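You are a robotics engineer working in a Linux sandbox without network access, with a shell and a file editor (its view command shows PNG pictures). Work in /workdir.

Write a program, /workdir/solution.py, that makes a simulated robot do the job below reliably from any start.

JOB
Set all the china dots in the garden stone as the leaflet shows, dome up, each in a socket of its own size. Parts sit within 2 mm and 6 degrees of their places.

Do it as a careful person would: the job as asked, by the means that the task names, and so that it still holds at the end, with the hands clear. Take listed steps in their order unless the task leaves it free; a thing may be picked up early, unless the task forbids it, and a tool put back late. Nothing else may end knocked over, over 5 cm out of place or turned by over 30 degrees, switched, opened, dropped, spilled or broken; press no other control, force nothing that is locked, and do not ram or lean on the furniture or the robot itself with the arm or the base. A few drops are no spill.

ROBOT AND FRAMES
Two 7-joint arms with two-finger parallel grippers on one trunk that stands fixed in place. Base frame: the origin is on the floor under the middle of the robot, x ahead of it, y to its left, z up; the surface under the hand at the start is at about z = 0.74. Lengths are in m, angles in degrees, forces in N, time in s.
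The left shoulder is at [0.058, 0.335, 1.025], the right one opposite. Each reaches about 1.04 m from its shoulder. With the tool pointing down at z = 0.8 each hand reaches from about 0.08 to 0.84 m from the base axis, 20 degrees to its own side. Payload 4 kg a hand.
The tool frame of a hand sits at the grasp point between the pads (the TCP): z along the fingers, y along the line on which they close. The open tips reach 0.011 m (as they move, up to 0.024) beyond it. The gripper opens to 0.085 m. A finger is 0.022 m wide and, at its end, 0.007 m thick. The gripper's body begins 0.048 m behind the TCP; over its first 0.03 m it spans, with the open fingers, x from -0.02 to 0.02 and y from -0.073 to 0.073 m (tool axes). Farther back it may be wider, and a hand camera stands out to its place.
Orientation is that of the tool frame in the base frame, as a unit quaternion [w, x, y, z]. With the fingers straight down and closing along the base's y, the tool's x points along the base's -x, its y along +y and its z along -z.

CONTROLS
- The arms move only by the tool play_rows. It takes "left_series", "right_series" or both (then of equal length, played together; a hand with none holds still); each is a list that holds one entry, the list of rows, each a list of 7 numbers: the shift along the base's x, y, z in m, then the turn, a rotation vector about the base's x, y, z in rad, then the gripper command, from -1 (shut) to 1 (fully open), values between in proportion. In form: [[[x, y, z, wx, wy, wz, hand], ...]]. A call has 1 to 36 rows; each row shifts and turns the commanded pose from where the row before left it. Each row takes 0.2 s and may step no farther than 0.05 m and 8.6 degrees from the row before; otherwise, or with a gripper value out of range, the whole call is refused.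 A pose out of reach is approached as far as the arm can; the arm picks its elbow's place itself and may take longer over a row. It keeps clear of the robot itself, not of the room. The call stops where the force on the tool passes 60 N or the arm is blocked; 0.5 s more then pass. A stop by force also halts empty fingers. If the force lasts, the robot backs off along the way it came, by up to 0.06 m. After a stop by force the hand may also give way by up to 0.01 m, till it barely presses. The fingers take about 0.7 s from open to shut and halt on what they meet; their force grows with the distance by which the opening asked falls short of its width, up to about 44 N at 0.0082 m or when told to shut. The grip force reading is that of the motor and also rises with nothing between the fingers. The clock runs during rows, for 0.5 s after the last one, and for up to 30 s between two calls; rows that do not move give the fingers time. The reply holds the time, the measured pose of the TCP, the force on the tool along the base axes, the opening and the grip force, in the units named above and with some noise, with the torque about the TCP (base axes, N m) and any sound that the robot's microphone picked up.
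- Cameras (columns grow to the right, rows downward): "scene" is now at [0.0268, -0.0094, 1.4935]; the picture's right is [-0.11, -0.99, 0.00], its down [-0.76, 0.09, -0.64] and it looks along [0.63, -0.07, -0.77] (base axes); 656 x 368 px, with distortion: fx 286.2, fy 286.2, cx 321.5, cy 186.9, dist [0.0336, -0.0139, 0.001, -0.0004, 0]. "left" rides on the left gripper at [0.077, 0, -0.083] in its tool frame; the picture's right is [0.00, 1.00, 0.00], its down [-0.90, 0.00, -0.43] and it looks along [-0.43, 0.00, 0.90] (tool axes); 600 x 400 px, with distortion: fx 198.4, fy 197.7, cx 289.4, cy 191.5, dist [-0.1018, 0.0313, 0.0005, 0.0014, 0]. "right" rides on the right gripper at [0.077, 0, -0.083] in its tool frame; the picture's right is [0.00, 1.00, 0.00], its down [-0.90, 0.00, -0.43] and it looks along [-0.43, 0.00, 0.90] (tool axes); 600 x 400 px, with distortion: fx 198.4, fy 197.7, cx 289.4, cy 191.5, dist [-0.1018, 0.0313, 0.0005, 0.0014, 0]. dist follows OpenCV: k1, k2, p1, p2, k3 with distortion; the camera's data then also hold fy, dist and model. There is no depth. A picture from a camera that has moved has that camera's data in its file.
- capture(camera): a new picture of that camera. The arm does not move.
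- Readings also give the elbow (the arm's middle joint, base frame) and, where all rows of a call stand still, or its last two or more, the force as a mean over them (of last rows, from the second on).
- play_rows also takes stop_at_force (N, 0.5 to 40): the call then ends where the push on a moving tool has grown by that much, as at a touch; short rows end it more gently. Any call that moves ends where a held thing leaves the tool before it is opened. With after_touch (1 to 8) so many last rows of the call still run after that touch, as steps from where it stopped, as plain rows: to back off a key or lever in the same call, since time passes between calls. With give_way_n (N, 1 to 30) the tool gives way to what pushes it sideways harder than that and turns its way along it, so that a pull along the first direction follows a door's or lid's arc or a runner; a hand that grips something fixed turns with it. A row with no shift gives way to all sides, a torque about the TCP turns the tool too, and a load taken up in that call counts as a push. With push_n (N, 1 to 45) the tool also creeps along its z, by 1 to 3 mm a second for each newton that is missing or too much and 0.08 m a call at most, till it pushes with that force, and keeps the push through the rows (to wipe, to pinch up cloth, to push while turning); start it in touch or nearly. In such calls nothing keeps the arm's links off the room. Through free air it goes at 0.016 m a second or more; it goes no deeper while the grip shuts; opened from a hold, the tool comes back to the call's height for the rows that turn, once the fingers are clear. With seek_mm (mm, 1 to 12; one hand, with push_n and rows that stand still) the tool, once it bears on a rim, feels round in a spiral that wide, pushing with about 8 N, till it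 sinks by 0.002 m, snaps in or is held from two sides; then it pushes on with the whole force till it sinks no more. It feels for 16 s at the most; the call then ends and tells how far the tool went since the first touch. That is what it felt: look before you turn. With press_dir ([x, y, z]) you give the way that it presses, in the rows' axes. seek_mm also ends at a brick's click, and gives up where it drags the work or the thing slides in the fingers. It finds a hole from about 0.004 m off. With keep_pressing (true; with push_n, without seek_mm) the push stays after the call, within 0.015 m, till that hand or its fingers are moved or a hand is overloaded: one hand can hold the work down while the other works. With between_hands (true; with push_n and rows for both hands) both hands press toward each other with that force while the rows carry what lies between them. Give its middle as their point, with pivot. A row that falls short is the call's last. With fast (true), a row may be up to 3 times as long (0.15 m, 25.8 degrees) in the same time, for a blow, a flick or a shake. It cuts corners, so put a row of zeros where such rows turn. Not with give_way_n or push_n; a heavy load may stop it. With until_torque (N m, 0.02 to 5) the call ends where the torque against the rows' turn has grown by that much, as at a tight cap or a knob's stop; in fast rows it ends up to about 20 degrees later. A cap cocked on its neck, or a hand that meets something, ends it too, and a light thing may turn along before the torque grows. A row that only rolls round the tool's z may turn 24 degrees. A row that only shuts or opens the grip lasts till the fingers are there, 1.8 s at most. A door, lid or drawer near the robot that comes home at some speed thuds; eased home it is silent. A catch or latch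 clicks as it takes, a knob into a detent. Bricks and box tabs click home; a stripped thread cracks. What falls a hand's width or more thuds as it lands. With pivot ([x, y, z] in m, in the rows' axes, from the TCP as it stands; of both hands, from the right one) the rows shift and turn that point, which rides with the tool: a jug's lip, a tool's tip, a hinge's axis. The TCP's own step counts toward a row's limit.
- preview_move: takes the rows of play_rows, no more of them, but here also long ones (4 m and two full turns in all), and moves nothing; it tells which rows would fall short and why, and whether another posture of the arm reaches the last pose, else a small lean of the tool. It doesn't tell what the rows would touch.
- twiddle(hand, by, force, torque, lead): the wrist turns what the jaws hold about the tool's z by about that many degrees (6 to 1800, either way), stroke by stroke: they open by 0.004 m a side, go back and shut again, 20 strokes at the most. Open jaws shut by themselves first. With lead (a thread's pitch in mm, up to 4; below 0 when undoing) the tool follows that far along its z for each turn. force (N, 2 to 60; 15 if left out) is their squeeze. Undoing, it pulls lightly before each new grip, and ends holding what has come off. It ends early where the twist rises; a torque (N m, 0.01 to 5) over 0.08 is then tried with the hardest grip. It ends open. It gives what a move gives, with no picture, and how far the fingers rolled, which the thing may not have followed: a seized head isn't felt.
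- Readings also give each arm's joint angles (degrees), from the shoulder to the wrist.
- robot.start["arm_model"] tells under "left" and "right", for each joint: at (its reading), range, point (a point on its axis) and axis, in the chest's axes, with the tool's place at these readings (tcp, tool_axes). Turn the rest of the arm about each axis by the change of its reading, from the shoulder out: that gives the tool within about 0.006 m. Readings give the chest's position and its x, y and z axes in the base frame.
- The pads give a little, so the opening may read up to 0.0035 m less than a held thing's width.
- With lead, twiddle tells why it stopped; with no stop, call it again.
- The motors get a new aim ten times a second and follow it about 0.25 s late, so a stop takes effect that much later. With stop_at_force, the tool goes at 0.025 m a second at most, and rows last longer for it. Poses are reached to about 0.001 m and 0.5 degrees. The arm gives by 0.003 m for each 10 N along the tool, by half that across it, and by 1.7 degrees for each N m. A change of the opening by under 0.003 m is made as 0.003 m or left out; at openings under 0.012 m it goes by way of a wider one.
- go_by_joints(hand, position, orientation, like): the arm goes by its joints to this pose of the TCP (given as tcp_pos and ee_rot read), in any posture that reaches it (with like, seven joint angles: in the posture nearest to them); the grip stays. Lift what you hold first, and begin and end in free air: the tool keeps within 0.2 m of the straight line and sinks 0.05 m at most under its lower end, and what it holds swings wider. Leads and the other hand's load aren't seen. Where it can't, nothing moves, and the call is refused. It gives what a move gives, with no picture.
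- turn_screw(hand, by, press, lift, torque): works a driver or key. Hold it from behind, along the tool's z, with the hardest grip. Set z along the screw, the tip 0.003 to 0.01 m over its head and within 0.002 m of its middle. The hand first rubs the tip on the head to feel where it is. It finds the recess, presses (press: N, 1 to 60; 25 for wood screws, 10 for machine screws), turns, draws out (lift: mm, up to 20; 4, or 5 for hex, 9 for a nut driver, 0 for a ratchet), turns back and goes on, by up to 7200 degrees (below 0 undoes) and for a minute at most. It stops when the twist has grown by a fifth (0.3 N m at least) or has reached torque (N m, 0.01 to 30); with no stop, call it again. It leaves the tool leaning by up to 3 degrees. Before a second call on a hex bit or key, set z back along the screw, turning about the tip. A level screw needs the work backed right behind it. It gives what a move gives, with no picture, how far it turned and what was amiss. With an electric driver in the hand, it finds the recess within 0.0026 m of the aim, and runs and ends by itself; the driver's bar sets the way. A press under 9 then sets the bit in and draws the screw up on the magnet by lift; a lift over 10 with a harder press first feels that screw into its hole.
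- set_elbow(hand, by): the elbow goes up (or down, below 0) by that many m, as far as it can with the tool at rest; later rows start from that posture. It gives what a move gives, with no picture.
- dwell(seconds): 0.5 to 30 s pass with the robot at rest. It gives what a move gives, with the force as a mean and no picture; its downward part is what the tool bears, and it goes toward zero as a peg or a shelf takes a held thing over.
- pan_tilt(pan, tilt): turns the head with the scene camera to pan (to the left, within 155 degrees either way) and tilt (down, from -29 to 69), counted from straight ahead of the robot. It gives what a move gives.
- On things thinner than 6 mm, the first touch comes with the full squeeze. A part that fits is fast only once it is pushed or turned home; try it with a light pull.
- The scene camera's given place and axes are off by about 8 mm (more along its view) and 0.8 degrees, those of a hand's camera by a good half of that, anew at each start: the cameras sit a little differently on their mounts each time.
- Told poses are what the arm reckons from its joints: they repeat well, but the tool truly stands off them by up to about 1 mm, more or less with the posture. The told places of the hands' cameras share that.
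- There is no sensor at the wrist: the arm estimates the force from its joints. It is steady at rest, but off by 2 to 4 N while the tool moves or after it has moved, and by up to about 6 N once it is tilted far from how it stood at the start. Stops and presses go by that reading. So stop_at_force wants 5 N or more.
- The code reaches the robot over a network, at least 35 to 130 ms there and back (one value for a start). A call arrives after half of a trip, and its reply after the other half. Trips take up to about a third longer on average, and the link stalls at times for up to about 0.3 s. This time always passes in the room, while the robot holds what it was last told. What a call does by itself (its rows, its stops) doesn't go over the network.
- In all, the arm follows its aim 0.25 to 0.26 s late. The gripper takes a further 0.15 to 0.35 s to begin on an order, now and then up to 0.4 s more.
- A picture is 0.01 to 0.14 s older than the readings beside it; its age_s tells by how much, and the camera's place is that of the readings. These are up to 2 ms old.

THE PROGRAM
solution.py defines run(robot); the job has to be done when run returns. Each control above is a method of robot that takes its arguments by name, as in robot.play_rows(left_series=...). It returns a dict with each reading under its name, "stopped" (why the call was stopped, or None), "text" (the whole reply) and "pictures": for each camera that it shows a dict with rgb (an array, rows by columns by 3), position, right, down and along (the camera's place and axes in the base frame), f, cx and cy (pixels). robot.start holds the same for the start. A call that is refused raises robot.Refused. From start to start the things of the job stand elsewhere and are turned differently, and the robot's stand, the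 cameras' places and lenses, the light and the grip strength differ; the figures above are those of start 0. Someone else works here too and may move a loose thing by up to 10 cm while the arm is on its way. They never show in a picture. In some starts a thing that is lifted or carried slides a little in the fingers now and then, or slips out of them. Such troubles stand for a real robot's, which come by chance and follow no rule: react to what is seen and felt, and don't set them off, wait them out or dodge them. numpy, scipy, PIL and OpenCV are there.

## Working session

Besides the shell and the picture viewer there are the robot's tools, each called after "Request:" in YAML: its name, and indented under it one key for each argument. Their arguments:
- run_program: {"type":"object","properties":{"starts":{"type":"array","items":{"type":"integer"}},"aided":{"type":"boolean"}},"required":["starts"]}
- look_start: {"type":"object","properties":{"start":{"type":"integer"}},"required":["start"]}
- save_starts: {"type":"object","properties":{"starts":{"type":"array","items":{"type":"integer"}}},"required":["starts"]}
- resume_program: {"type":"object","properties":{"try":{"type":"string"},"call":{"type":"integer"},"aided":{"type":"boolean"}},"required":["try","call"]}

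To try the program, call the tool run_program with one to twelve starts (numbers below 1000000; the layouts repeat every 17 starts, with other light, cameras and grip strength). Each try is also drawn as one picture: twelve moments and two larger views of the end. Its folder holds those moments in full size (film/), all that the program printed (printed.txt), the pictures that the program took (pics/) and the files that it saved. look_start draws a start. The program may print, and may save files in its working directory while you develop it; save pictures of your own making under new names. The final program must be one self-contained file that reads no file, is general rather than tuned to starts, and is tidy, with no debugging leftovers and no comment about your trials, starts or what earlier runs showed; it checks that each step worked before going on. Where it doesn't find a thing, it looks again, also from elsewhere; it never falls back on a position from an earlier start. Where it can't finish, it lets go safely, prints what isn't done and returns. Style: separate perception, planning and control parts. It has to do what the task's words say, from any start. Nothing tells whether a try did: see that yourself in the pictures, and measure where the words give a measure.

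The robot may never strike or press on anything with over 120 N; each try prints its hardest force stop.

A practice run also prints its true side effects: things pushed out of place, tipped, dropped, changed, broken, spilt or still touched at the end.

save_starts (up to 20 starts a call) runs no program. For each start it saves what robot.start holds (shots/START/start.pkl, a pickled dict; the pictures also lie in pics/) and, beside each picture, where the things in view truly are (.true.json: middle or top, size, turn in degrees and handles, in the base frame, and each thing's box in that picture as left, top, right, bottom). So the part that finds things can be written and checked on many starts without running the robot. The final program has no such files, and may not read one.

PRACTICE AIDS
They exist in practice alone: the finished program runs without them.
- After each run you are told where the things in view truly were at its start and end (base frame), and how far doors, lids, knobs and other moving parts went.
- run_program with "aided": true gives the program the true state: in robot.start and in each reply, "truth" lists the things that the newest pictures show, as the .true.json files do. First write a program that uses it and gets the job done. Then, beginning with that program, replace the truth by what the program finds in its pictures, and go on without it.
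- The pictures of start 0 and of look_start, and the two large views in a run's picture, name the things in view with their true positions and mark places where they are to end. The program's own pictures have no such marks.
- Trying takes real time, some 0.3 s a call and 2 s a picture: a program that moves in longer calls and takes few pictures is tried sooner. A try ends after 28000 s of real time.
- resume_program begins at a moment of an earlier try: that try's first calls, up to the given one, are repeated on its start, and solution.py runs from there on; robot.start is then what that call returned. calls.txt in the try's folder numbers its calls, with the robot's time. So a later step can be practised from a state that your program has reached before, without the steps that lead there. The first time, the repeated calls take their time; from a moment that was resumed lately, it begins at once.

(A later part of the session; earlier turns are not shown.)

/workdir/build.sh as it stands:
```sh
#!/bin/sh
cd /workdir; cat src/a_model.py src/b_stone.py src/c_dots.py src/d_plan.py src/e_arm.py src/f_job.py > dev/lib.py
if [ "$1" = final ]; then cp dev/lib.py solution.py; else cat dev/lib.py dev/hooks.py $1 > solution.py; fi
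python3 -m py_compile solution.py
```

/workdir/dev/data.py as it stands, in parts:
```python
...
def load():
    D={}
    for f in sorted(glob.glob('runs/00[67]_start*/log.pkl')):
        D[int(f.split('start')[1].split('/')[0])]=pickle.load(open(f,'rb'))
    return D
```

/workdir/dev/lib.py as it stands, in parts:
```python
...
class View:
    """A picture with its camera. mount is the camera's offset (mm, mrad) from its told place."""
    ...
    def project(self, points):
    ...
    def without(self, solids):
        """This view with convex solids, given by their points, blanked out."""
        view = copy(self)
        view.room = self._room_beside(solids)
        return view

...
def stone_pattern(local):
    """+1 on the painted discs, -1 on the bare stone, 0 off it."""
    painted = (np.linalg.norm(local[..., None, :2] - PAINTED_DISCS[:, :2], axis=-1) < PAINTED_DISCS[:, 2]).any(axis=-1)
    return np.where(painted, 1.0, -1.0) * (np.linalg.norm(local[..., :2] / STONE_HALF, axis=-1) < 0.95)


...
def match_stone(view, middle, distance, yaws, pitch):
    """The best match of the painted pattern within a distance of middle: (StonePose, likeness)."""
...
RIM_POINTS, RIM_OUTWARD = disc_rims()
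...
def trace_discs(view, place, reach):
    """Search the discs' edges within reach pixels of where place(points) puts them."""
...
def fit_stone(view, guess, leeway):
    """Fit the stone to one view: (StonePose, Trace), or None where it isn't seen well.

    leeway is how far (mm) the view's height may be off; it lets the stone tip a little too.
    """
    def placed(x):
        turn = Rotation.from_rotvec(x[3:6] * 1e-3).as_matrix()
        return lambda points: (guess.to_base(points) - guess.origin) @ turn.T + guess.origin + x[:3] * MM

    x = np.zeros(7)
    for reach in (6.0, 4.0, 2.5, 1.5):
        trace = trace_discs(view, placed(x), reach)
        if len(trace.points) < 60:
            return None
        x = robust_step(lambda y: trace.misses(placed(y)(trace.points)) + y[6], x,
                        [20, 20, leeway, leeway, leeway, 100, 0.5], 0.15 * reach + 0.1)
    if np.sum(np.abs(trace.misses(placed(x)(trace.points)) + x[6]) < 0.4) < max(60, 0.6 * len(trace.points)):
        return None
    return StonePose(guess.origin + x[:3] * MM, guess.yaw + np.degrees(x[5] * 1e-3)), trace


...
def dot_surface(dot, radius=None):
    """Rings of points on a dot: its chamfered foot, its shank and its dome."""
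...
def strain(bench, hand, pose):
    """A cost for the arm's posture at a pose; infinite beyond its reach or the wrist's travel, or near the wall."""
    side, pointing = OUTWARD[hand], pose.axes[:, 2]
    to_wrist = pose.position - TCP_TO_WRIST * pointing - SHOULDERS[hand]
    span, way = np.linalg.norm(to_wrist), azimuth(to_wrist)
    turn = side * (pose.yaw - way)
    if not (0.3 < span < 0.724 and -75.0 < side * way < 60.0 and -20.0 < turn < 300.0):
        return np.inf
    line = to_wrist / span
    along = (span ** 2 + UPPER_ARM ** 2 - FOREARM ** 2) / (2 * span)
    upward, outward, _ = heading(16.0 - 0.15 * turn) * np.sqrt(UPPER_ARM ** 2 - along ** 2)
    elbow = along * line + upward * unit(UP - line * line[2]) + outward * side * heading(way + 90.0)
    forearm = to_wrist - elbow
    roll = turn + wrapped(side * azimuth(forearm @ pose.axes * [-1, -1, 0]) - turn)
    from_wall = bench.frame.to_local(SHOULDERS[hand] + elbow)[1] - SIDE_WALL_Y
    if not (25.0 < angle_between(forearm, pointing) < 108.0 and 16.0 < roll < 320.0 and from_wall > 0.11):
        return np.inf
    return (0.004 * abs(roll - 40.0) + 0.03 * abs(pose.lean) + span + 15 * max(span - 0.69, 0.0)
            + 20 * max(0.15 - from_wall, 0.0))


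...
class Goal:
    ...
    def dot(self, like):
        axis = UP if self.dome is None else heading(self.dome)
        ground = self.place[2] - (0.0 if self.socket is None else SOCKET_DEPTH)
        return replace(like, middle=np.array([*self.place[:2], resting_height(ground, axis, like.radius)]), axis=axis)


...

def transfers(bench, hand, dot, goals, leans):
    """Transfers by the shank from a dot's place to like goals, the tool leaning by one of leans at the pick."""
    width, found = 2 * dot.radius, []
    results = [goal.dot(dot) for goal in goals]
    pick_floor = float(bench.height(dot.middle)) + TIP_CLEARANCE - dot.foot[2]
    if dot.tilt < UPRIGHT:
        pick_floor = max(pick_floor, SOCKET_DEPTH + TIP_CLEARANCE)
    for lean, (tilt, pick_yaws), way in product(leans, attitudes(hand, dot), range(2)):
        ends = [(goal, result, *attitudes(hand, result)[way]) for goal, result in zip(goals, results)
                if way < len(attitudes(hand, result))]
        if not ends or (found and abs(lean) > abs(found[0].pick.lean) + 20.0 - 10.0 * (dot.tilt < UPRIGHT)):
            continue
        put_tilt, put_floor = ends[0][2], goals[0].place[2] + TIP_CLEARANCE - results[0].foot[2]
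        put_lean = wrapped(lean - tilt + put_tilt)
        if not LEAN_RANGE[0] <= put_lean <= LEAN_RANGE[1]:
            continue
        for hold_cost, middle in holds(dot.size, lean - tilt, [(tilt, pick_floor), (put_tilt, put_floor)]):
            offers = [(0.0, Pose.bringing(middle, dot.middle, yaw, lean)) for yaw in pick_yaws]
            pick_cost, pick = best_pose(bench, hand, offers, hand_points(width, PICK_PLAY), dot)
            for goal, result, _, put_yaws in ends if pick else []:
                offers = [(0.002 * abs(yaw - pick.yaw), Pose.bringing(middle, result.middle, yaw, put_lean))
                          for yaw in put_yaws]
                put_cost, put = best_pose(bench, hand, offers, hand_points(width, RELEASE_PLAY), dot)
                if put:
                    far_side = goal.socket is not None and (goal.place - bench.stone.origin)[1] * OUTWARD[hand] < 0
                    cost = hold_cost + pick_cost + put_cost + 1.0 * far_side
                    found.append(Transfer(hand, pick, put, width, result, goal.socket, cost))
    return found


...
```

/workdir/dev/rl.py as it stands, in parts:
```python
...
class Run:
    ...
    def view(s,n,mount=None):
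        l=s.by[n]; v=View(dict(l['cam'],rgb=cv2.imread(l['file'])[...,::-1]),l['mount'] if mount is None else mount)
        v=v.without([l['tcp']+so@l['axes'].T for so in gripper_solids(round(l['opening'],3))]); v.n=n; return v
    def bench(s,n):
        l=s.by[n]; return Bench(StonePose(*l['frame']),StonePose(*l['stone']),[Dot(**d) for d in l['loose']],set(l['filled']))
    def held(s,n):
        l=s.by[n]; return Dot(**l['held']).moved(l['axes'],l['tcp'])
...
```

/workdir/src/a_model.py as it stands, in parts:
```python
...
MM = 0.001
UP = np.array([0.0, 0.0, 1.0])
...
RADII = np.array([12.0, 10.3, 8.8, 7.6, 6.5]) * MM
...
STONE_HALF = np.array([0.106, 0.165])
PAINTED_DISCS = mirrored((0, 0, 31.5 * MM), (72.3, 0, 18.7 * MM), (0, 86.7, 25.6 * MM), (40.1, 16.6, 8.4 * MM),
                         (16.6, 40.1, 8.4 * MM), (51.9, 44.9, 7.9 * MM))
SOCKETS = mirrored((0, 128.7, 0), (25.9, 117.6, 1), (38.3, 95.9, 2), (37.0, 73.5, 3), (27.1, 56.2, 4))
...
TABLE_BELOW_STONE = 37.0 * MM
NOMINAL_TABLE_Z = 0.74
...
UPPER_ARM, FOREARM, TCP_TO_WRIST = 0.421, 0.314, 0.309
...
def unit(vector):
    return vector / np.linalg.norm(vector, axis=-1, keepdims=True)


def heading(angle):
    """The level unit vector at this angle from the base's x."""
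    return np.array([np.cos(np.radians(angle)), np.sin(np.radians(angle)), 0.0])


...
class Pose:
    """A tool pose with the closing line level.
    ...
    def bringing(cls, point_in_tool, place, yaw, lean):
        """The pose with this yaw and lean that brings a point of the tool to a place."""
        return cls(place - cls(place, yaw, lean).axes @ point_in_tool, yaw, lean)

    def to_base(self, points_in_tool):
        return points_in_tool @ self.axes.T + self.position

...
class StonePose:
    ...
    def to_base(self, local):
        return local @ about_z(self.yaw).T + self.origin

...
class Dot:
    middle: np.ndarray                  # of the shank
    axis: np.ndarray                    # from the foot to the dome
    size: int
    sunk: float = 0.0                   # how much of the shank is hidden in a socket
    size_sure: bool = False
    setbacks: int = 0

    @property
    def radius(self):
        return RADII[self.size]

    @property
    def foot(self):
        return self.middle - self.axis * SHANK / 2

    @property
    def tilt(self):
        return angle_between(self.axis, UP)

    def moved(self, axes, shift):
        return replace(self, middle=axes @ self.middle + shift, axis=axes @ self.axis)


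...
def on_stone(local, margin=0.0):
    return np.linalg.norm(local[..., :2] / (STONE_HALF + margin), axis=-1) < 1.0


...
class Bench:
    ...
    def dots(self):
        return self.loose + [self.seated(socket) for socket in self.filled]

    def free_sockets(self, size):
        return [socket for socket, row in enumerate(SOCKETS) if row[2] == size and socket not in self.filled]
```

View /workdir/start0/pics/000_scene.png

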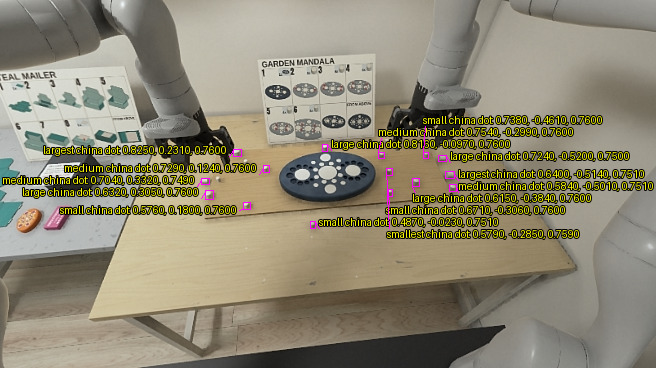

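```bash
cd /workdir && ls runs dev shots | head -100; cat dev/fk.py; cat dev/x_park.py; cat dev/t_plan.py; cat dev/data.py
```

```text
dev:
ba.pkl
ba.py
ba2.py
base.py
data.py
e1.py
e2.py
e3.py
fk.py
hooks.py
lay.py
lib.py
lib_v0.py
mont.py
rec.py
rl.py
t_fit.py
t_plan.py
t_sight.py
x_park.py

runs:
002_start1
003_start0
004_start0
005_start0
006_start0
006_start1
006_start4
007_start11
007_start14
007_start5
007_start9
008_start2
009_start15
009_start5
009_start7

shots:
0
1
10
11
12
13
14
15
16
2
3
4
5
6
7
8
9
import sys,pickle; sys.path.insert(0,'/workdir/dev')
from lib import *
from scipy.optimize import least_squares
ST=pickle.load(open('/workdir/shots/0/start.pkl','rb'))
def fk(h,J):
    m=ST['arm_model'][h]; P=np.array(m['point']+[m['tcp']]); A=np.array(m['axis']); T=np.array(m['tool_axes']).T
    for i in range(7):
        R=Rotation.from_rotvec(unit(A[i])*np.radians(J[i]-m['at'][i])).as_matrix()
        P[i+1:]=(P[i+1:]-P[i])@R.T+P[i]; A[i+1:]=A[i+1:]@R.T; T=R@T
    return P+[0,0,1.0248],T
def swivel(h,e,w):
    line=unit(w-SHOULDERS[h]); up=unit(UP-line*line[2]); o=OUTWARD[h]*heading(azimuth(line)+90); d=e-SHOULDERS[h]
    return np.degrees(np.arctan2(d@o,d@up))
def ik(h,pose,J3,J0=(-10,20,-12,110,5,50,150)):
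    def f(J):
        P,T=fk(h,J); return np.r_[(P[-1]-pose.position)*1e3,Rotation.from_matrix(T@pose.axes.T).as_rotvec()*100,J[2]-J3]
    return least_squares(f,np.array(J0,float)).x
if __name__=='__main__':
    P,T=fk('right',[-50.5, 61.3, -51.4, 113.2, -6.3, 45.5, 118.6]); print(np.round(P,3),swivel('right',P[3],P[5]))
    for h in HANDS:
        for pos in ([.42,.36,1.0],[.40,.36,1.04],[.36,.36,1.08]):
            p=Pose(np.array(pos)*[1,OUTWARD[h],1],45*OUTWARD[h]); J=ik(h,p,-15); P,T=fk(h,J); print(h,pos,np.round(J),np.round(P[3],2),round(swivel(h,P[3],P[5])))
    from data import load
    for s in (0,4):
        print([ (l['tag'][0],round(l['J'][2]),round(swivel(l['hand'],*fk(l['hand'],l['J'])[0][[3,5]]))) for l in load()[s]['log'] if l['hand']=='right'])

def _run(robot):
    job=Job(robot); st=spot_stone(View(robot.start['pictures']['scene'])); job.bench=Bench(st,st); _p(_time.time())
    def sw(a):
        h=a.hand; e=np.array(a.reading[h+'_elbow']); w=a.position-TCP_TO_WRIST*a.axes[:,2]
        line=unit(w-SHOULDERS[h]); up=unit(UP-line*line[2]); o=OUTWARD[h]*heading(azimuth(line)+90); d=e-SHOULDERS[h]
        return f"sw {np.degrees(np.arctan2(d@o,d@up)):.0f} turn {OUTWARD[h]*(a.pose.yaw-azimuth(line)):.0f} wall {st.to_local(e)[1]+.65:.3f} J {a.reading[h+'_joint angles']}"
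    for a in job.arms.values():
        try: a.park(); _p(a.hand,'parked',a.reading['clock'],sw(a))
        except robot.Refused as e: _p(a.hand,'refused',e)
    job.use('right'); a=job.arm
    for loc,turn,lean in (((-.15,-.45,.1),20,0),((.1,-.45,.1),20,0),((-.25,-.3,.1),20,0),((0,0,.1),120,0),((0,0,.1),200,0),((0,0,.1),280,0),((-.15,-.45,.1),20,0),((0,-.28,.1),30,35),((0,-.28,.1),70,35),((-.15,-.2,.1),130,-55),((-.15,-.2,.1),250,-55),((-.15,-.45,.1),20,0)):
        c=st.to_base(np.array(loc)); p=Pose(c,azimuth(c-SHOULDERS['right'])-turn,lean); s=strain(job.bench,'right',p)
        if s<np.inf:
            try: job.travel(p)
            except Setback: pass
        _p(loc,turn,lean,round(s,1),sw(a) if s<np.inf else '')
    _p(_time.time())
import sys,time,json,glob; sys.path.insert(0,'dev')
from lib import *
def layout(s):
    T={}
    for f in glob.glob(f'shots/{s}/pics/*.true.json'):
        j=json.load(open(f)); j=j if isinstance(j,list) else j['things']
        for t in j: T[(t['name'],tuple(t['centre']))]=t
    return list(T.values())
if __name__=='__main__':
  import pickle
  for s in map(int,sys.argv[1:]):
    T=layout(s); S=[t for t in T if 'stone' in t['name']]
    st=StonePose(np.array([*S[0]['centre'][:2],.7768]),0.) if S else spot_stone(View(pickle.load(open(f'shots/{s}/start.pkl','rb'))['pictures']['scene']))
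    b=Bench(st,st)
    for t in T:
        if 'dot' in t['name']:
            sz=SIZE_NAMES.index(t['name'].split()[0]); c=np.array(t['centre']); loc=st.to_local(c)
            ax=UP if t['tilt']<45 else (np.array([-1.,0,0]) if abs(loc[1])<.4 else np.array([0,np.sign(loc[1]),0.]))
            g=.7488 if c[2]>.7555 and t['tilt']<45 else .7398
            c=c-ax*.16*RADII[sz]; c[2]=resting_height(g,ax,RADII[sz]); b.loose.append(Dot(c,ax,sz))
    t0=time.time(); out=[]
    for size in range(5):
        for d in sorted([d for d in b.loose if d.size==size],key=lambda d:-abs(d.middle[1])):
            txt=''
            for k in range(5):
                tr=next((f[0] for f in options(b,d,HANDS,True) if f),None)
                if not tr: txt+='NONE'+str(np.round(st.to_local(d.middle),3)); break
                txt+=f'{tr.hand[0]}{tr.pick.lean:.0f}/{tr.put.lean:.0f}({tr.cost:.1f})'; b.loose.remove(d)
                if look_pose(b,tr.hand,d.middle,raised(b,tr.pick)) is None: txt+='NOLOOK'
                if tr.socket is not None: b.filled.add(tr.socket); break
                d=tr.result; b.loose.append(d); txt+='>'
            out.append(txt)
    print(s,round(time.time()-t0),' '.join(out))
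import pickle,glob
def load():
    D={}
    for f in sorted(glob.glob('runs/00[67]_start*/log.pkl')):
        D[int(f.split('start')[1].split('/')[0])]=pickle.load(open(f,'rb'))
    return D
```

```bash
cd /workdir && cat runs/009_start15/trace.txt; cat runs/009_start5/trace.txt; head -c 3000 runs/008_start2/trace.txt; grep -c . runs/008_start2/trace.txt; grep -n "SETBACK\|MOVE FAILED\|STOPPED\|SOUND" runs/008_start2/trace.txt | cut -c1-200 | head -40
```

```text
[0] 1798416887.392127
[1] left parked 2.2 sw 9 turn 28 wall 1.124 J [-19.9, 19.4, -22.6, 97.5, 8.0, 64.8, 145.1]
[2] right parked 9.2 sw 9 turn 28 wall 0.362 J [-19.3, 19.2, -22.0, 97.6, 8.0, 64.6, 144.8]
[3] (-0.15, -0.45, 0.1) 20 0 0.5 sw 9 turn 20 wall 0.272 J [-34.9, 34.1, -14.1, 94.1, 9.9, 53.1, 152.3]
[3] (0.1, -0.45, 0.1) 20 0 inf 
[4] (-0.25, -0.3, 0.1) 20 0 0.4 sw 9 turn 20 wall 0.341 J [-27.9, 19.7, -22.2, 120.9, 11.2, 41.3, 149.5]
[5] (0, 0, 0.1) 120 0 1.0 sw 2 turn 120 wall 0.530 J [22.6, 51.2, -1.2, 57.9, 1.0, 71.0, 59.9]
[6] (0, 0, 0.1) 200 0 1.3 sw -12 turn 200 wall 0.570 J [30.3, 51.1, 17.2, 59.1, -14.2, 71.2, -11.3]
[7] (0, 0, 0.1) 280 0 1.6 sw -28 turn 280 wall 0.612 J [37.6, 53.6, 35.2, 59.0, -28.8, 74.9, -83.2]
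[8] (-0.15, -0.45, 0.1) 20 0 0.5 sw 12 turn 20 wall 0.259 J [-38.3, 34.7, -18.9, 93.9, 13.0, 53.5, 149.6]
[9] (0, -0.28, 0.1) 30 35 1.8 sw -7 turn 42 wall 0.478 J [18.0, 34.2, 14.5, 107.3, 49.7, 18.1, 94.5]
[10] (0, -0.28, 0.1) 70 35 1.9 sw -12 turn 88 wall 0.527 J [24.3, 45.1, 17.7, 83.9, 28.3, 52.4, 77.6]
[11] (-0.15, -0.2, 0.1) 130 -55 2.1 sw 35 turn 94 wall 0.127 J [-63.2, 49.2, -47.3, 127.2, -66.3, 23.0, 149.3]
[12] (-0.15, -0.2, 0.1) 250 -55 3.2 sw -65 turn 285 wall 0.806 J [84.4, 69.2, 76.6, 114.2, -17.2, 37.2, -76.8]
[13] (-0.15, -0.45, 0.1) 20 0 0.5 sw 3 turn 20 wall 0.297 J [-27.9, 33.3, -3.4, 94.1, 2.4, 52.8, 158.7]
[13] 1798416920.5798151
[13] cpu 1 {'go_by_joints': 6, 'play_rows': 28}
[0] 1798416887.726202
[1] left parked 16.0 sw 9 turn 28 wall 0.970 J [-19.7, 19.3, -22.3, 97.5, 7.8, 64.8, 145.0]
[2] right parked 17.9 sw 8 turn 28 wall 0.212 J [-17.3, 18.9, -18.9, 97.5, 6.5, 64.8, 146.8]
[3] (-0.15, -0.45, 0.1) 20 0 0.4 sw 9 turn 20 wall 0.186 J [-21.2, 26.1, -17.4, 109.6, 10.3, 45.8, 150.6]
[4] (0.1, -0.45, 0.1) 20 0 0.7 sw 14 turn 20 wall 0.189 J [-10.6, 55.9, -14.9, 49.7, 12.8, 75.5, 154.3]
[5] (-0.25, -0.3, 0.1) 20 0 0.4 sw 9 turn 20 wall 0.242 J [-4.7, 17.6, -27.1, 125.0, 12.9, 39.9, 146.9]
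[6] (0, 0, 0.1) 120 0 1.1 sw 5 turn 120 wall 0.461 J [34.8, 59.9, -2.6, 39.2, 2.3, 81.2, 59.4]
[7] (0, 0, 0.1) 200 0 1.4 sw -7 turn 200 wall 0.481 J [38.8, 59.3, 10.7, 40.6, -9.5, 80.7, -15.7]
[8] (0, 0, 0.1) 280 0 1.7 sw -21 turn 280 wall 0.506 J [43.4, 60.2, 26.0, 40.9, -22.6, 82.2, -90.7]
[9] (-0.15, -0.45, 0.1) 20 0 0.4 sw 15 turn 20 wall 0.156 J [-29.7, 27.8, -29.0, 109.4, 17.7, 47.1, 143.7]
[10] (0, -0.28, 0.1) 30 35 1.8 sw -2 turn 42 wall 0.357 J [28.0, 31.8, 6.1, 111.5, 64.7, 21.0, 80.2]
[11] (0, -0.28, 0.1) 70 35 1.9 sw -2 turn 88 wall 0.407 J [32.9, 42.2, 4.9, 88.4, 39.6, 54.9, 67.5]
[12]   STOPPED play_rows stopped in row 14 (right hand): the arm was blocked (upper arm on something outside); the commanded pose is now the measured one
[12]   MOVE FAILED right [456.0, -138.0, 877.0] yaw -104 lean -55 at [465.0, -140.0, 876.0] yaw -100 lean -48 [-39.3, 46.7, -49.1, 120.7, -40.8, 22.2, 120.9]
[12]   SETBACK the hand didn't get where it was to go
[12] (-0.15, -0.2, 0.1) 130 -55 2.1 sw 35 turn 95 wall 0.060 J [-39.3, 46.7, -49.1, 120.7, -40.8, 22.2, 120.9]
[13]   STOPPED play_rows stopped in row 1 (right hand): the arm was blocked (upper arm on something outside); the commanded pose is now the measured one
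[13]   MOVE FAILED right [456.0, -138.0, 877.0] yaw -224 lean -55 at [464.0, -135.0, 879.0] yaw -99 lean -47 [-37.9, 45.2, -48.7, 120.6, -40.9, 22.5, 121.2]
[13]   SETBACK the hand didn't get where it was to go
[13] (-0.15, -0.2, 0.1) 250 -55 3.2 sw 33 turn 95 wall 0.071 J [-37.9, 45.2, -48.7, 120.6, -40.9, 22.5, 121.2]
[14] (-0.15, -0.45, 0.1) 20 0 0.4 sw 17 turn 20 wall 0.146 J [-32.0, 28.9, -32.9, 108.9, 20.6, 48.2, 140.8]
[14] 1798416922.7368653
[14] cpu 1 {'go_by_joints': 11, 'play_rows': 24}
[15] cal 6 [-0.9 -4.5 -3.1  1.8  2.5 -1. ] [572.5, -41.0, 776.6] 0.06 0.16
[23] survey 10 [1, 2, 2, 3, 2]
[37] cal 6 [ 4.5 -1.3 -2.4  0.8  4.9 -7.3] [574.4, -40.8, 777.7] -0.09 0.18
[45] survey 18 [2, 3, 4, 5, 4] 
      s4 [564.4, 328.5, 758.0] tilt 0 az 176 
      s3 [482.6, 336.6, 757.9] tilt 0 az 92 
      s3 [407.1, 20.5, 747.2] tilt 90 az 133 
      s2 [607.5, 154.7, 758.0] tilt 0 az 139 
      s2 [634.1, 335.5, 758.1] tilt 0 az 134 
      s3 [404.3, -14.6, 749.1] tilt 0 az 127 
      s0 [580.4, 224.7, 758.0] tilt 0 az 124 
      s4 [633.4, 196.8, 758.0] tilt 0 az 138 
      s1 [716.1, -16.3, 758.1] tilt 0 az -139 
      s1 [380.2, -192.9, 749.9] tilt 90 az -76 
      s4 [544.6, -343.8, 759.1] tilt 0 az -40 
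      s3 [650.3, -392.1, 759.2] tilt 0 az 122 
      s2 [657.9, -239.2, 759.2] tilt 0 az 150 
      s2 [406.9, -248.4, 750.2] tilt 0 az 167 
      s0 [686.5, -437.1, 759.4] tilt 0 az 65 
      s3 [727.6, -190.1, 759.2] tilt 0 az -164 
      s4 [726.6, -343.3, 759.2] tilt 0 az 159 
      s1 [727.6, -280.3, 759.5] tilt 0 az 148
[45] == advance s0 [686.5, -437.1, 759.4] tilt 0 az 65 clock 66.9
[46]   plan right pick [687.0, -437.0, 783.0] yaw -29 lean 0 put [574.0, -169.0, 803.0] yaw 3 lean 0 socket 8 cost 2.8
[50]   fit s0 [686.6, -436.8, 759.5] tilt 0 az 62 [0.71 0.73]
[51]   plan right pick [687.0, -437.0, 784.0] yaw -29 lean 0 put [574.0, -169.0, 803.0] yaw 3 lean 0 socket 8 cost 2.8
[53]   felt False  F [-0.3, 0.1, 2.4] open 33.3
[54]   grip 23.9 31.7 J [-23.5, 63.3, -34.3, 59.2, 33.3, 66.0, 142.3] elbow [400.0, -485.0, 1217.0]
[57]   felt False foot-socket (ahead,side,up) [-0.1, -0.2, 5.1] F [-0.5, 1.4, 0.9] open 23.9
[58]   stone ([0.3, -0.2, 0.2], np.float64(-0.02), 403)
[58]   foot -0.7
[60]   felt True foot-socket (ahead,side,up) [0.1, 0.3, -7.9] F [-1.6, 0.8, 2.4] open 23.9
[63] == advance s0 [580.4, 224.7, 758.0] tilt 0 az 124 clock 93.1
[64]   plan left pick [580.0, 225.0, 782.0] yaw -2 lean 0 put [575.0, 88.0, 803.0] yaw -11 lean 0 socket 9 cost 2.7
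[70]   fit s0 [580.7, 225.0, 758.0] tilt 0 az -131 [0.84 0.79]
[71]   plan left pick [581.0, 225.0, 782.0] yaw -2 lean 0 put [572.0, 88.0, 802.0] yaw -11 lean 0 socket 9 cost 2.7
[73]   felt False  F [0.7, -0.1, -0.4] open 33.3
[74]   grip 23.9 32.1 J [-11.3, 54.8, -41.3, 86.5, 41.4, 54.7, 139.5] elbow [394.0, 404.0, 1270.0]
[77]   felt False foot-socket (ahead,side,up) [0.2, 0.4, 4.4] F [0.1, 0.7, 0.0] open 23.9
[78]   stone ([0.0, 0.3, -0.1], np.float64(-0.02), 380)
[78]   foot -0.5
[80]   felt False foot-socket (ahead,side,up) [0.6, 0.4, -7.8] F [-1.2, 1.1, 9.0] open 23.9
[83] == advance s1 [727.6, -280.3, 759.5] tilt 0 az 148 clock 119.8
[84]   plan right pick [728.0, -280.0, 785.0] yaw 5 lean 10 put [599.0, -158.0, 804.0] yaw 13 lean 10 socket 10 cost 3.9
[90]   fit s1 [727.5, -280.0, 759.3] tilt 0 az 93 [0.73 0.57]
[91]   plan right pick [728.0, -280.0, 785.0] yaw 5 lean 10 put [601.0, -159.0, 805.0] yaw 13 lean 10 socket 10 cost 3.9
[93]   felt False  F [0.6, -0.3, 1.5] open290
55:[107]   STOPPED play_rows stopped in row 10 (right hand): the arm was blocked (upper arm on something outside); the commanded pose is now the measured one
56:[107]   MOVE FAILED right [385.0, -211.0, 836.0] yaw -76 lean -55 at [384.0, -211.0, 835.0] yaw -75 lean -54 [-50.5, 61.3, -51.4, 113.2, -6.3, 45.5, 118.6]
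57:[107]   SETBACK the hand didn't get where it was to go
80:[146]   STOPPED play_rows stopped in row 2 (left hand): it sank and bears again, or is held from two sides; the commanded pose is now the measured one
138:[241]   STOPPED play_rows stopped in row 2 (right hand): it sank and bears again, or is held from two sides; the commanded pose is now the measured one
150:[257]   SETBACK a dot slid in the fingers
161:[275]   SETBACK a dot slid in the fingers
173:[296]   STOPPED play_rows stopped in row 2 (right hand): it sank and bears again, or is held from two sides; the commanded pose is now the measured one
186:[315]   STOPPED play_rows stopped in row 2 (right hand): it sank and bears again, or is held from two sides; the commanded pose is now the measured one
199:[334]   STOPPED play_rows stopped in row 2 (right hand): it sank and bears again, or is held from two sides; the commanded pose is now the measured one
216:[356]   SETBACK the stone isn't seen well
278:[469]   SETBACK a dot slid in the fingers
```

```bash
cd /workdir && sed -n 50,135p runs/008_start2/trace.txt | cut -c1-210; grep -n "tilt 90" runs/008_start2/trace.txt | cut -c1-150
```

```text
[98]   stone ([0.1, -0.1, -0.2], np.float64(-0.01), 435)
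[98]   foot -0.0
[100]   felt False foot-socket (ahead,side,up) [0.6, 0.5, -8.0] F [-2.7, -1.7, 12.3] open 20.0
[103] == advance s1 [380.2, -192.9, 749.9] tilt 90 az -76 clock 154.0
[104]   plan right pick [385.0, -211.0, 766.0] yaw -76 lean -55 put [480.0, -254.0, 778.0] yaw -25 lean 35 socket None cost 5.7
[107]   STOPPED play_rows stopped in row 10 (right hand): the arm was blocked (upper arm on something outside); the commanded pose is now the measured one
[107]   MOVE FAILED right [385.0, -211.0, 836.0] yaw -76 lean -55 at [384.0, -211.0, 835.0] yaw -75 lean -54 [-50.5, 61.3, -51.4, 113.2, -6.3, 45.5, 118.6]
[107]   SETBACK the hand didn't get where it was to go
[107] == advance s1 [380.2, -192.9, 749.9] tilt 90 az -76 clock 160.2
[108]   plan right pick [385.0, -211.0, 766.0] yaw -76 lean -55 put [480.0, -254.0, 778.0] yaw -25 lean 35 socket None cost 5.7
[112]   fit s1 [382.5, -193.6, 749.8] tilt 0 az -161 [0.65 0.55]
[113]   plan right pick [382.0, -194.0, 774.0] yaw 24 lean 0 put [549.0, -159.0, 803.0] yaw -15 lean 0 socket 6 cost 2.7
[115]   fit s1 [382.5, -193.3, 749.9] tilt 0 az 146 [0.79 0.64]
[116]   plan right pick [383.0, -193.0, 774.0] yaw 24 lean 0 put [549.0, -159.0, 803.0] yaw -15 lean 0 socket 6 cost 2.7
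[118]   felt False  F [-0.9, 0.3, 0.7] open 29.6
[119]   grip 20.0 31.5 J [-9.1, 43.8, -46.0, 123.1, 55.6, 37.2, 126.6] elbow [343.0, -383.0, 1331.0]
[122]   felt False foot-socket (ahead,side,up) [0.1, -0.1, 5.0] F [-0.1, -0.2, 2.3] open 20.0
[123]   stone ([-0.1, -0.1, 0.1], np.float64(0.05), 404)
[123]   foot -0.4
[125]   felt False foot-socket (ahead,side,up) [0.2, 0.2, -8.3] F [-3.4, -1.1, 11.2] open 20.0
[128] == advance s1 [716.1, -16.3, 758.1] tilt 0 az -139 clock 190.5
[129]   plan left pick [714.0, -16.0, 784.0] yaw -13 lean 10 put [598.0, 77.0, 805.0] yaw -20 lean 10 socket 11 cost 4.0
[135]   fit s1 [716.8, -16.2, 757.7] tilt 0 az -94 [0.76 0.75]
[136]   plan left pick [714.0, -16.0, 784.0] yaw -13 lean 10 put [596.0, 78.0, 804.0] yaw -21 lean 10 socket 11 cost 4.0
[138]   felt False  F [0.2, -1.1, 0.8] open 30.4
[139]   grip 20.0 31.9 J [20.4, 70.9, -32.0, 39.2, 36.4, 66.6, 150.8] elbow [434.0, 198.0, 1166.0]
[142]   felt False foot-socket (ahead,side,up) [0.3, 0.3, 4.9] F [0.3, -0.2, 0.7] open 20.0
[143]   stone ([0.1, -0.1, 0.1], np.float64(-0.01), 416)
[143]   foot -0.0
[145]   felt True foot-socket (ahead,side,up) [0.5, 0.5, -3.5] F [1.4, -0.9, -0.8] open 20.0
[146]   STOPPED play_rows stopped in row 2 (left hand): it sank and bears again, or is held from two sides; the commanded pose is now the measured one
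[146]   seek: : [[1.0, 0.0, 0.0], [0.0, 1.0, 0.0], [0.0, 0.0, 1.0]] | head pan, tilt: [1.6, 60.1] | stops so far: 1 | stopped in row 2 (left hand): it sank and bears again, or is held from two sides; the comman
[146]   felt None foot-socket (ahead,side,up) [0.7, 0.1, -8.9] F [-0.7, 0.5, -0.2] open 20.0
[157] survey 7 [0, 1, 2, 2, 2]
[167] survey 13 [0, 1, 4, 4, 4] 
      s4 [564.5, 328.7, 757.9] tilt 0 az 172 
      s3 [482.8, 336.8, 758.1] tilt 0 az 56 
      s1 [405.2, 21.4, 749.1] tilt 0 az 124 
      s2 [607.6, 155.0, 758.0] tilt 0 az 157 
      s2 [634.2, 335.7, 758.0] tilt 0 az 149 
      s3 [410.2, -20.0, 749.1] tilt 0 az 57 
      s4 [633.4, 197.0, 758.0] tilt 0 az 126 
      s4 [544.7, -343.9, 759.1] tilt 0 az -3 
      s3 [650.6, -392.1, 759.3] tilt 0 az 130 
      s2 [658.0, -239.1, 759.5] tilt 0 az 169 
      s2 [406.6, -248.3, 749.8] tilt 0 az 166 
      s3 [727.6, -189.9, 759.2] tilt 0 az 148 
      s4 [726.4, -343.0, 759.4] tilt 0 az -173
[167] == advance s1 [405.2, 21.4, 749.1] tilt 0 az 124 clock 251.8
[168]   plan left pick [405.0, 21.0, 773.0] yaw -42 lean 0 put [549.0, 76.0, 804.0] yaw 12 lean 0 socket 7 cost 2.8
[174]   fit s1 [405.4, 21.4, 748.9] tilt 0 az 121 [0.82 0.68]
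[175]   plan left pick [405.0, 21.0, 773.0] yaw -42 lean 0 put [547.0, 77.0, 802.0] yaw 12 lean 0 socket 7 cost 2.8
[177]   felt False  F [0.7, 0.1, 0.2] open 29.9
[178]   grip 20.3 32.1 J [12.5, 53.2, -48.1, 101.2, 50.7, 50.2, 137.5] elbow [388.0, 265.0, 1280.0]
[181]   felt False foot-socket (ahead,side,up) [-0.2, -0.7, 5.5] F [0.9, -0.9, 0.7] open 20.3
[182]   stone ([-0.0, 0.2, -0.3], np.float64(0.04), 398)
[182]   foot -0.2
[184]   felt False foot-socket (ahead,side,up) [0.3, -0.5, -7.9] F [-3.0, 2.0, 11.1] open 20.3
[187] == advance s2 [634.2, 335.7, 758.0] tilt 0 az 149 clock 280.9
[188]   plan left pick [631.0, 335.0, 782.0] yaw 15 lean 0 put [532.0, 53.0, 802.0] yaw 40 lean 0 socket 1 cost 3.1
[192]   fit s2 [634.5, 335.8, 757.8] tilt 0 az 179 [0.88 0.78]
[193]   plan left pick [632.0, 335.0, 782.0] yaw 15 lean 0 put [532.0, 53.0, 802.0] yaw 40 lean 0 socket 1 cost 3.1
[195]   felt False  F [0.3, 0.9, -0.4] open 26.0
[196]   grip 17.2 32.5 J [-19.3, 57.3, -37.4, 77.1, 37.2, 57.8, 139.9] elbow [390.0, 452.0, 1255.0]
[199]   felt False foot-socket (ahead,side,up) [0.2, -0.4, 4.8] F [0.6, -0.8, -0.2] open 17.2
[200]   stone ([0.0, -0.3, 0.1], np.float64(0.01), 416)
[200]   foot -0.1
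[202]   felt False foot-socket (ahead,side,up) [0.4, 0.1, -8.1] F [-2.3, 2.3, 8.8] open 17.2
[205] == advance s2 [607.6, 155.0, 758.0] tilt 0 az 157 clock 308.3
[206]   plan left pick [614.0, 155.0, 782.0] yaw -3 lean 0 put [616.0, 52.0, 802.0] yaw -27 lean 0 socket 17 cost 3.1
[210]   fit s2 [607.4, 155.0, 757.7] tilt 0 az 114 [0.89 0.73]
[211]   plan left pick [613.0, 155.0, 782.0] yaw -3 lean 0 put [616.0, 52.0, 802.0] yaw -27 lean 0 socket 17 cost 3.1
[213]   felt False  F [0.8, -1.3, -0.3] open 27.3
[214]   grip 17.7 31.6 J [-1.4, 58.9, -39.2, 74.5, 38.7, 60.0, 139.7] elbow [418.0, 346.0, 1246.0]
[217]   felt False foot-socket (ahead,side,up) [0.0, -0.2, 3.9] F [-0.4, -1.1, -0.2] open 17.7
[218]   stone ([0.2, 0.1, 0.0], np.float64(-0.06), 400)
[218]   foot -0.0
[220]   felt False foot-socket (ahead,side,up) [-0.3, -0.1, -8.0] F [-3.2, 1.6, 10.3] open 17.7
[223] == advance s2 [406.6, -248.3, 749.8] tilt 0 az 166 clock 334.5
[224]   plan right pick [407.0, -248.0, 774.0] yaw 14 lean 0 put [535.0, -137.0, 802.0] yaw -57 lean 0 socket 0 cost 2.9
[230]   fit s2 [407.0, -248.1, 750.0] tilt 0 az 88 [0.76 0.52]
[231]   plan right pick [407.0, -248.0, 774.0] yaw 14 lean 0 put [536.0, -137.0, 804.0] yaw -58 lean 0 socket 0 cost 2.9
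[233]   felt False  F [0.0, 0.3, 3.1] open 26.0
[234]   grip 17.7 32.4 J [-15.8, 41.9, -41.2, 122.2, 50.7, 34.7, 131.5] elbow [326.0, -412.0, 1341.0]
[237]   felt False foot-socket (ahead,side,up) [-0.4, -0.0, 5.5] F [-0.9, -0.2, 1.6] open 17.7
[238]   stone ([0.0, 0.2, -0.1], np.float64(0.03), 404)
7:      s3 [407.1, 20.5, 747.2] tilt 90 az 133 
14:      s1 [380.2, -192.9, 749.9] tilt 90 az -76 
53:[103] == advance s1 [380.2, -192.9, 749.9] tilt 90 az -76 clock 154.0
58:[107] == advance s1 [380.2, -192.9, 749.9] tilt 90 az -76 clock 160.2
```

```bash
cd /workdir && sed -n 205,225p runs/008_start2/trace.txt | cut -c1-200; cat > /tmp/q.py <<'E'
import sys; sys.path.insert(0,'/workdir/dev')
from rl import *
R=Run('008'); n=356; v=R.view(n); b=R.bench(n); h=R.held(n)
v2=v.without([dot_surface(d) for d in [*b.dots(),h]])
tr=trace_discs(v2,b.stone.to_base,6.0); print(len(tr.points))
im=cv2.resize(v.rgb.astype(np.uint8),None,fx=2,fy=2,interpolation=cv2.INTER_CUBIC)
im[cv2.resize((v2.room<1).astype(np.uint8),None,fx=2,fy=2)>0]//=2
for p in v.project(b.stone.to_base(RIM_POINTS)): cv2.circle(im,tuple(np.round(p*2+.5).astype(int).tolist()),1,(0,255,0),-1)
for p in tr.pixels: cv2.circle(im,tuple(np.round(p*2+.5).astype(int).tolist()),1,(255,0,0),-1)
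cv2.imwrite('/tmp/a.png',im[...,::-1])
E
python3 /tmp/q.py
```

```text
[340]   preview: left hand would fall short: row 7, 8, 9 (row 7: the arm would meet the other arm; short by 0.026 m and 23.0 degrees; no clear posture reaches the last pose from here; it does with the
[341]   preview: left hand would fall short: row 7, 8, 9 (row 7: the arm would meet the other arm; short by 0.027 m and 26.0 degrees; no clear posture reaches the last pose from here; it does with the
[342]   preview: left hand would fall short: row 6, 7, 8, 9 (row 6: the arm would meet the other arm; short by 0.051 m and 24.0 degrees; another posture of the arm reaches the last pose)
[343]   preview: left hand would fall short: row 6, 7, 8, 9 (row 6: the arm would meet the other arm; short by 0.056 m and 31.0 degrees; another posture of the arm reaches the last pose)
[344]   plan right pick [410.0, -20.0, 774.0] yaw 42 lean 0 put [414.0, -61.0, 775.0] yaw 38 lean 0 socket None cost 2.5
[348]   fit s3 [406.2, -14.3, 750.0] tilt 0 az 99 [0.78 0.34]
[349]   plan right pick [408.0, -12.0, 774.0] yaw 43 lean 0 put [539.0, 30.0, 804.0] yaw -73 lean 0 socket 3 cost 4.4
[351]   felt False  F [0.0, -2.0, 0.8] open 23.9
[352]   grip 14.8 31.8 J [14.5, 52.6, -46.0, 99.8, 48.5, 49.6, 140.0] elbow [383.0, -254.0, 1284.0]
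[355]   felt False foot-socket (ahead,side,up) [0.4, -0.4, 4.2] F [-0.7, -0.7, 2.2] open 14.8
[356]   stone None
[356]   SETBACK the stone isn't seen well
[359]   felt True foot [414.3, 38.9, 740.4] F [-1.1, -0.4, 1.3] open 14.8
[361] == advance s3 [482.8, 336.8, 758.1] tilt 0 az 56 clock 567.0
[362]   plan left pick [480.0, 337.0, 783.0] yaw 0 lean 0 put [611.0, 30.0, 804.0] yaw 71 lean 0 socket 15 cost 3.2
[368]   fit s3 [482.8, 337.1, 757.7] tilt 0 az -161 [0.88 0.72]
[369]   plan left pick [480.0, 337.0, 782.0] yaw 0 lean 0 put [609.0, 30.0, 802.0] yaw 76 lean 0 socket 15 cost 3.2
[371]   felt False  F [0.6, 0.5, 0.4] open 23.9
[372]   grip 15.1 32.1 J [-26.4, 44.3, -37.7, 109.9, 40.9, 40.4, 143.6] elbow [318.0, 465.0, 1329.0]
[375]   felt False foot-socket (ahead,side,up) [0.3, -0.2, 5.2] F [-1.1, -0.2, 0.1] open 15.1
[376]   stone ([0.2, -0.2, -0.1], np.float64(0.08), 387)
70
```

View /tmp/a.png

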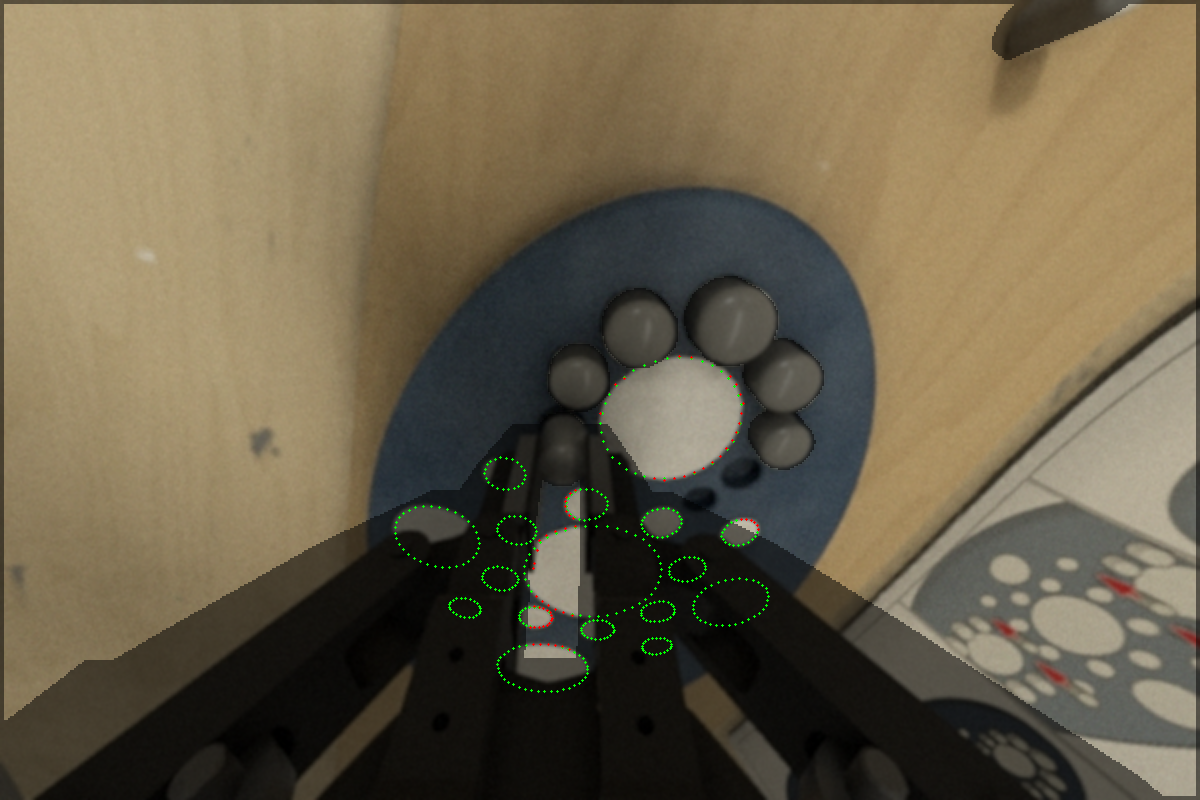

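```bash
cd /workdir && cp -r src src_v1 && python3 - <<'E'
import re
def sub(f,a,b,n=1):
    s=open(f).read(); assert s.count(a)>=1,(f,a); open(f,'w').write(s.replace(a,b,n))
# model
sub('src/a_model.py','''    size_sure: bool = False
    setbacks: int = 0
''','''    doubt: float = np.inf               # of the best look at it so far
    failed: list = field(default_factory=list)      # (hand, pose) of the picks that came to nothing
    turns: int = 0                      # how often the job has turned to it
''')
sub('src/a_model.py','''    def free_sockets(self, size):
        return [socket for socket, row in enumerate(SOCKETS) if row[2] == size and socket not in self.filled]
''','''    def free_sockets(self, size=None):
        return [socket for socket, row in enumerate(SOCKETS) if size in (None, row[2]) and socket not in self.filled]

    def surplus(self, size):
        """How many more loose dots of a size are known than there are sockets for."""
        return sum(dot.size == size for dot in self.loose) - len(self.free_sockets(size))

    def is_on_stone(self, dot):
        return dot.middle[2] > self.stone.origin[2]
''')
# stone
sub('src/b_stone.py','''    """+1 on the painted discs, -1 on the bare stone, 0 off it."""
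    painted = (np.linalg.norm(local[..., None, :2] - PAINTED_DISCS[:, :2], axis=-1) < PAINTED_DISCS[:, 2]).any(axis=-1)
    return np.where(painted, 1.0, -1.0) * (np.linalg.norm(local[..., :2] / STONE_HALF, axis=-1) < 0.95)
''','''    """+1 on the painted discs, -1 on the bare stone, 0 off it and round the sockets."""
    def within(discs, radii):
        return (np.linalg.norm(local[..., None, :2] - discs[:, :2], axis=-1) < radii).any(axis=-1)

    bare = on_stone(local, -6 * MM) & ~within(SOCKETS, RADII[SOCKETS[:, 2].astype(int)] + 4 * MM)
    return np.where(within(PAINTED_DISCS, PAINTED_DISCS[:, 2]), 1.0, -1.0 * bare)
''')
sub('src/b_stone.py','''        if len(trace.points) < 60:
            return None''','''        if len(trace.points) < 45:
            return None''')
sub('src/b_stone.py','< max(60, 0.6 * len(trace.points))','< max(45, 0.6 * len(trace.points))')
# plan
sub('src/d_plan.py','''    upward, outward, _ = heading(16.0 - 0.15 * turn) * np.sqrt(UPPER_ARM ** 2 - along ** 2)
    elbow = along * line + upward * unit(UP - line * line[2]) + outward * side * heading(way + 90.0)
''','''    aside = side * heading(way + 90.0)
    swivel = 16.0 - 0.15 * turn - 40.0 * pointing @ aside
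    upward, outward, _ = heading(swivel) * np.sqrt(UPPER_ARM ** 2 - along ** 2)
    elbow = along * line + upward * unit(UP - line * line[2]) + outward * aside
''')
sub('src/d_plan.py','''            offers = [(0.0, Pose.bringing(middle, dot.middle, yaw, lean)) for yaw in pick_yaws]
''','''            offers = [(distrust(hand, dot, yaw, lean), Pose.bringing(middle, dot.middle, yaw, lean)) for yaw in pick_yaws]
''')
sub('src/d_plan.py','''def transfers(bench,''','''def distrust(hand, dot, yaw, lean):
    """A cost for picks like those that have come to nothing."""
    return sum(2.0 * np.exp(-((yaw - pose.yaw) / 40.0) ** 2 - ((lean - pose.lean) / 15.0) ** 2)
               for used, pose in dot.failed if used == hand)


def transfers(bench,''')
E
cat > /tmp/q.py <<'E'
import sys,pickle,time; sys.path.insert(0,'/workdir/dev')
from lib import *
for s in range(17):
    S=pickle.load(open(f'/workdir/shots/{s}/start.pkl','rb')); v=View(S['pictures']['scene']); t=time.time()
    middle = np.array([0.6, 0.0, NOMINAL_TABLE_Z + TABLE_BELOW_STONE])
    rough, l0 = match_stone(v, middle, 0.35, np.arange(-90, 90, 6), 4 * MM)
    st, l = match_stone(v, rough.origin, 0.012, rough.yaw + np.arange(-4, 5), 2 * MM)
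    print(s,np.round(st.origin,3),st.yaw,round(l0,2),round(l,2),round(time.time()-t,1),S['left_tcp_pos'],S['right_tcp_pos'],S['head pan, tilt'])
E
./build.sh && python3 /tmp/q.py
```

```text
0 [ 0.682 -0.104  0.777] 0.0 0.89 0.92 0.7 [0.4995, 0.2134, 1.0287] [0.4744, -0.2643, 1.0689] [-6.5, 50.3]
1 [0.622 0.032 0.777] 0.0 0.91 0.93 0.7 [0.4212, 0.1849, 1.0682] [0.5225, -0.1475, 1.0038] [-2.2, 52.3]
2 [ 0.566 -0.052  0.777] 0.0 0.91 0.93 0.7 [0.503, 0.2054, 1.0421] [0.4221, -0.1822, 1.0805] [1.6, 60.1]
3 [ 0.558 -0.084  0.777] 0.0 0.9 0.93 0.7 [0.5066, 0.197, 1.0333] [0.4765, -0.2617, 1.0648] [-9.6, 55.4]
4 [0.634 0.02  0.777] 0.0 0.89 0.9 0.7 [0.4209, 0.1859, 1.0815] [0.519, -0.1602, 1.0413] [-0.5, 53.8]
5 [0.606 0.062 0.777] 0.0 0.88 0.92 0.7 [0.5059, 0.3694, 1.0317] [0.4448, -0.1168, 1.0773] [4.3, 52.6]
6 [0.584 0.072 0.777] 0.0 0.89 0.91 0.7 [0.5084, 0.1917, 1.0047] [0.5102, -0.1867, 1.0451] [4.4, 55.6]
7 [0.646 0.004 0.777] -1.0 0.87 0.89 0.7 [0.4643, 0.2821, 1.0674] [0.4402, -0.1317, 1.0922] [3.9, 55.4]
8 [ 0.57  -0.044  0.777] 0.0 0.91 0.93 0.7 [0.4827, 0.2503, 1.0359] [0.4969, -0.2201, 1.0461] [-4.2, 57.0]
9 [0.6   0.01  0.777] 0.0 0.88 0.91 0.7 [0.4634, 0.2834, 1.064] [0.4333, -0.1554, 1.098] [-4.8, 52.5]
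10 [ 0.636 -0.024  0.777] 0.0 0.9 0.91 0.7 [0.5085, 0.1913, 1.0431] [0.4868, -0.2425, 1.0151] [-12.3, 54.1]
11 [ 0.568 -0.03   0.777] 0.0 0.9 0.92 0.7 [0.5012, 0.2092, 0.9948] [0.4386, -0.1385, 1.0927] [0.6, 56.1]
12 [ 0.624 -0.142  0.777] 1.0 0.9 0.93 0.7 [0.4357, 0.1439, 1.077] [0.4822, -0.2508, 1.014] [-11.8, 46.1]
13 [0.542 0.008 0.777] 0.0 0.89 0.92 0.7 [0.4264, 0.1725, 1.0942] [0.4344, -0.152, 1.077] [-5.2, 55.4]
14 [ 0.572 -0.084  0.777] 1.0 0.91 0.93 0.7 [0.5194, 0.1606, 1.0347] [0.4796, -0.2559, 1.05] [-27.7, 57.7]
15 [ 0.636 -0.084  0.777] 1.0 0.9 0.91 0.7 [0.4385, 0.1377, 1.0837] [0.4323, -0.3306, 1.0912] [-7.8, 53.4]
16 [0.62  0.014 0.777] -1.0 0.89 0.91 0.7 [0.4272, 0.1694, 1.0879] [0.4837, -0.2475, 1.0451] [-2.5, 53.7]
```

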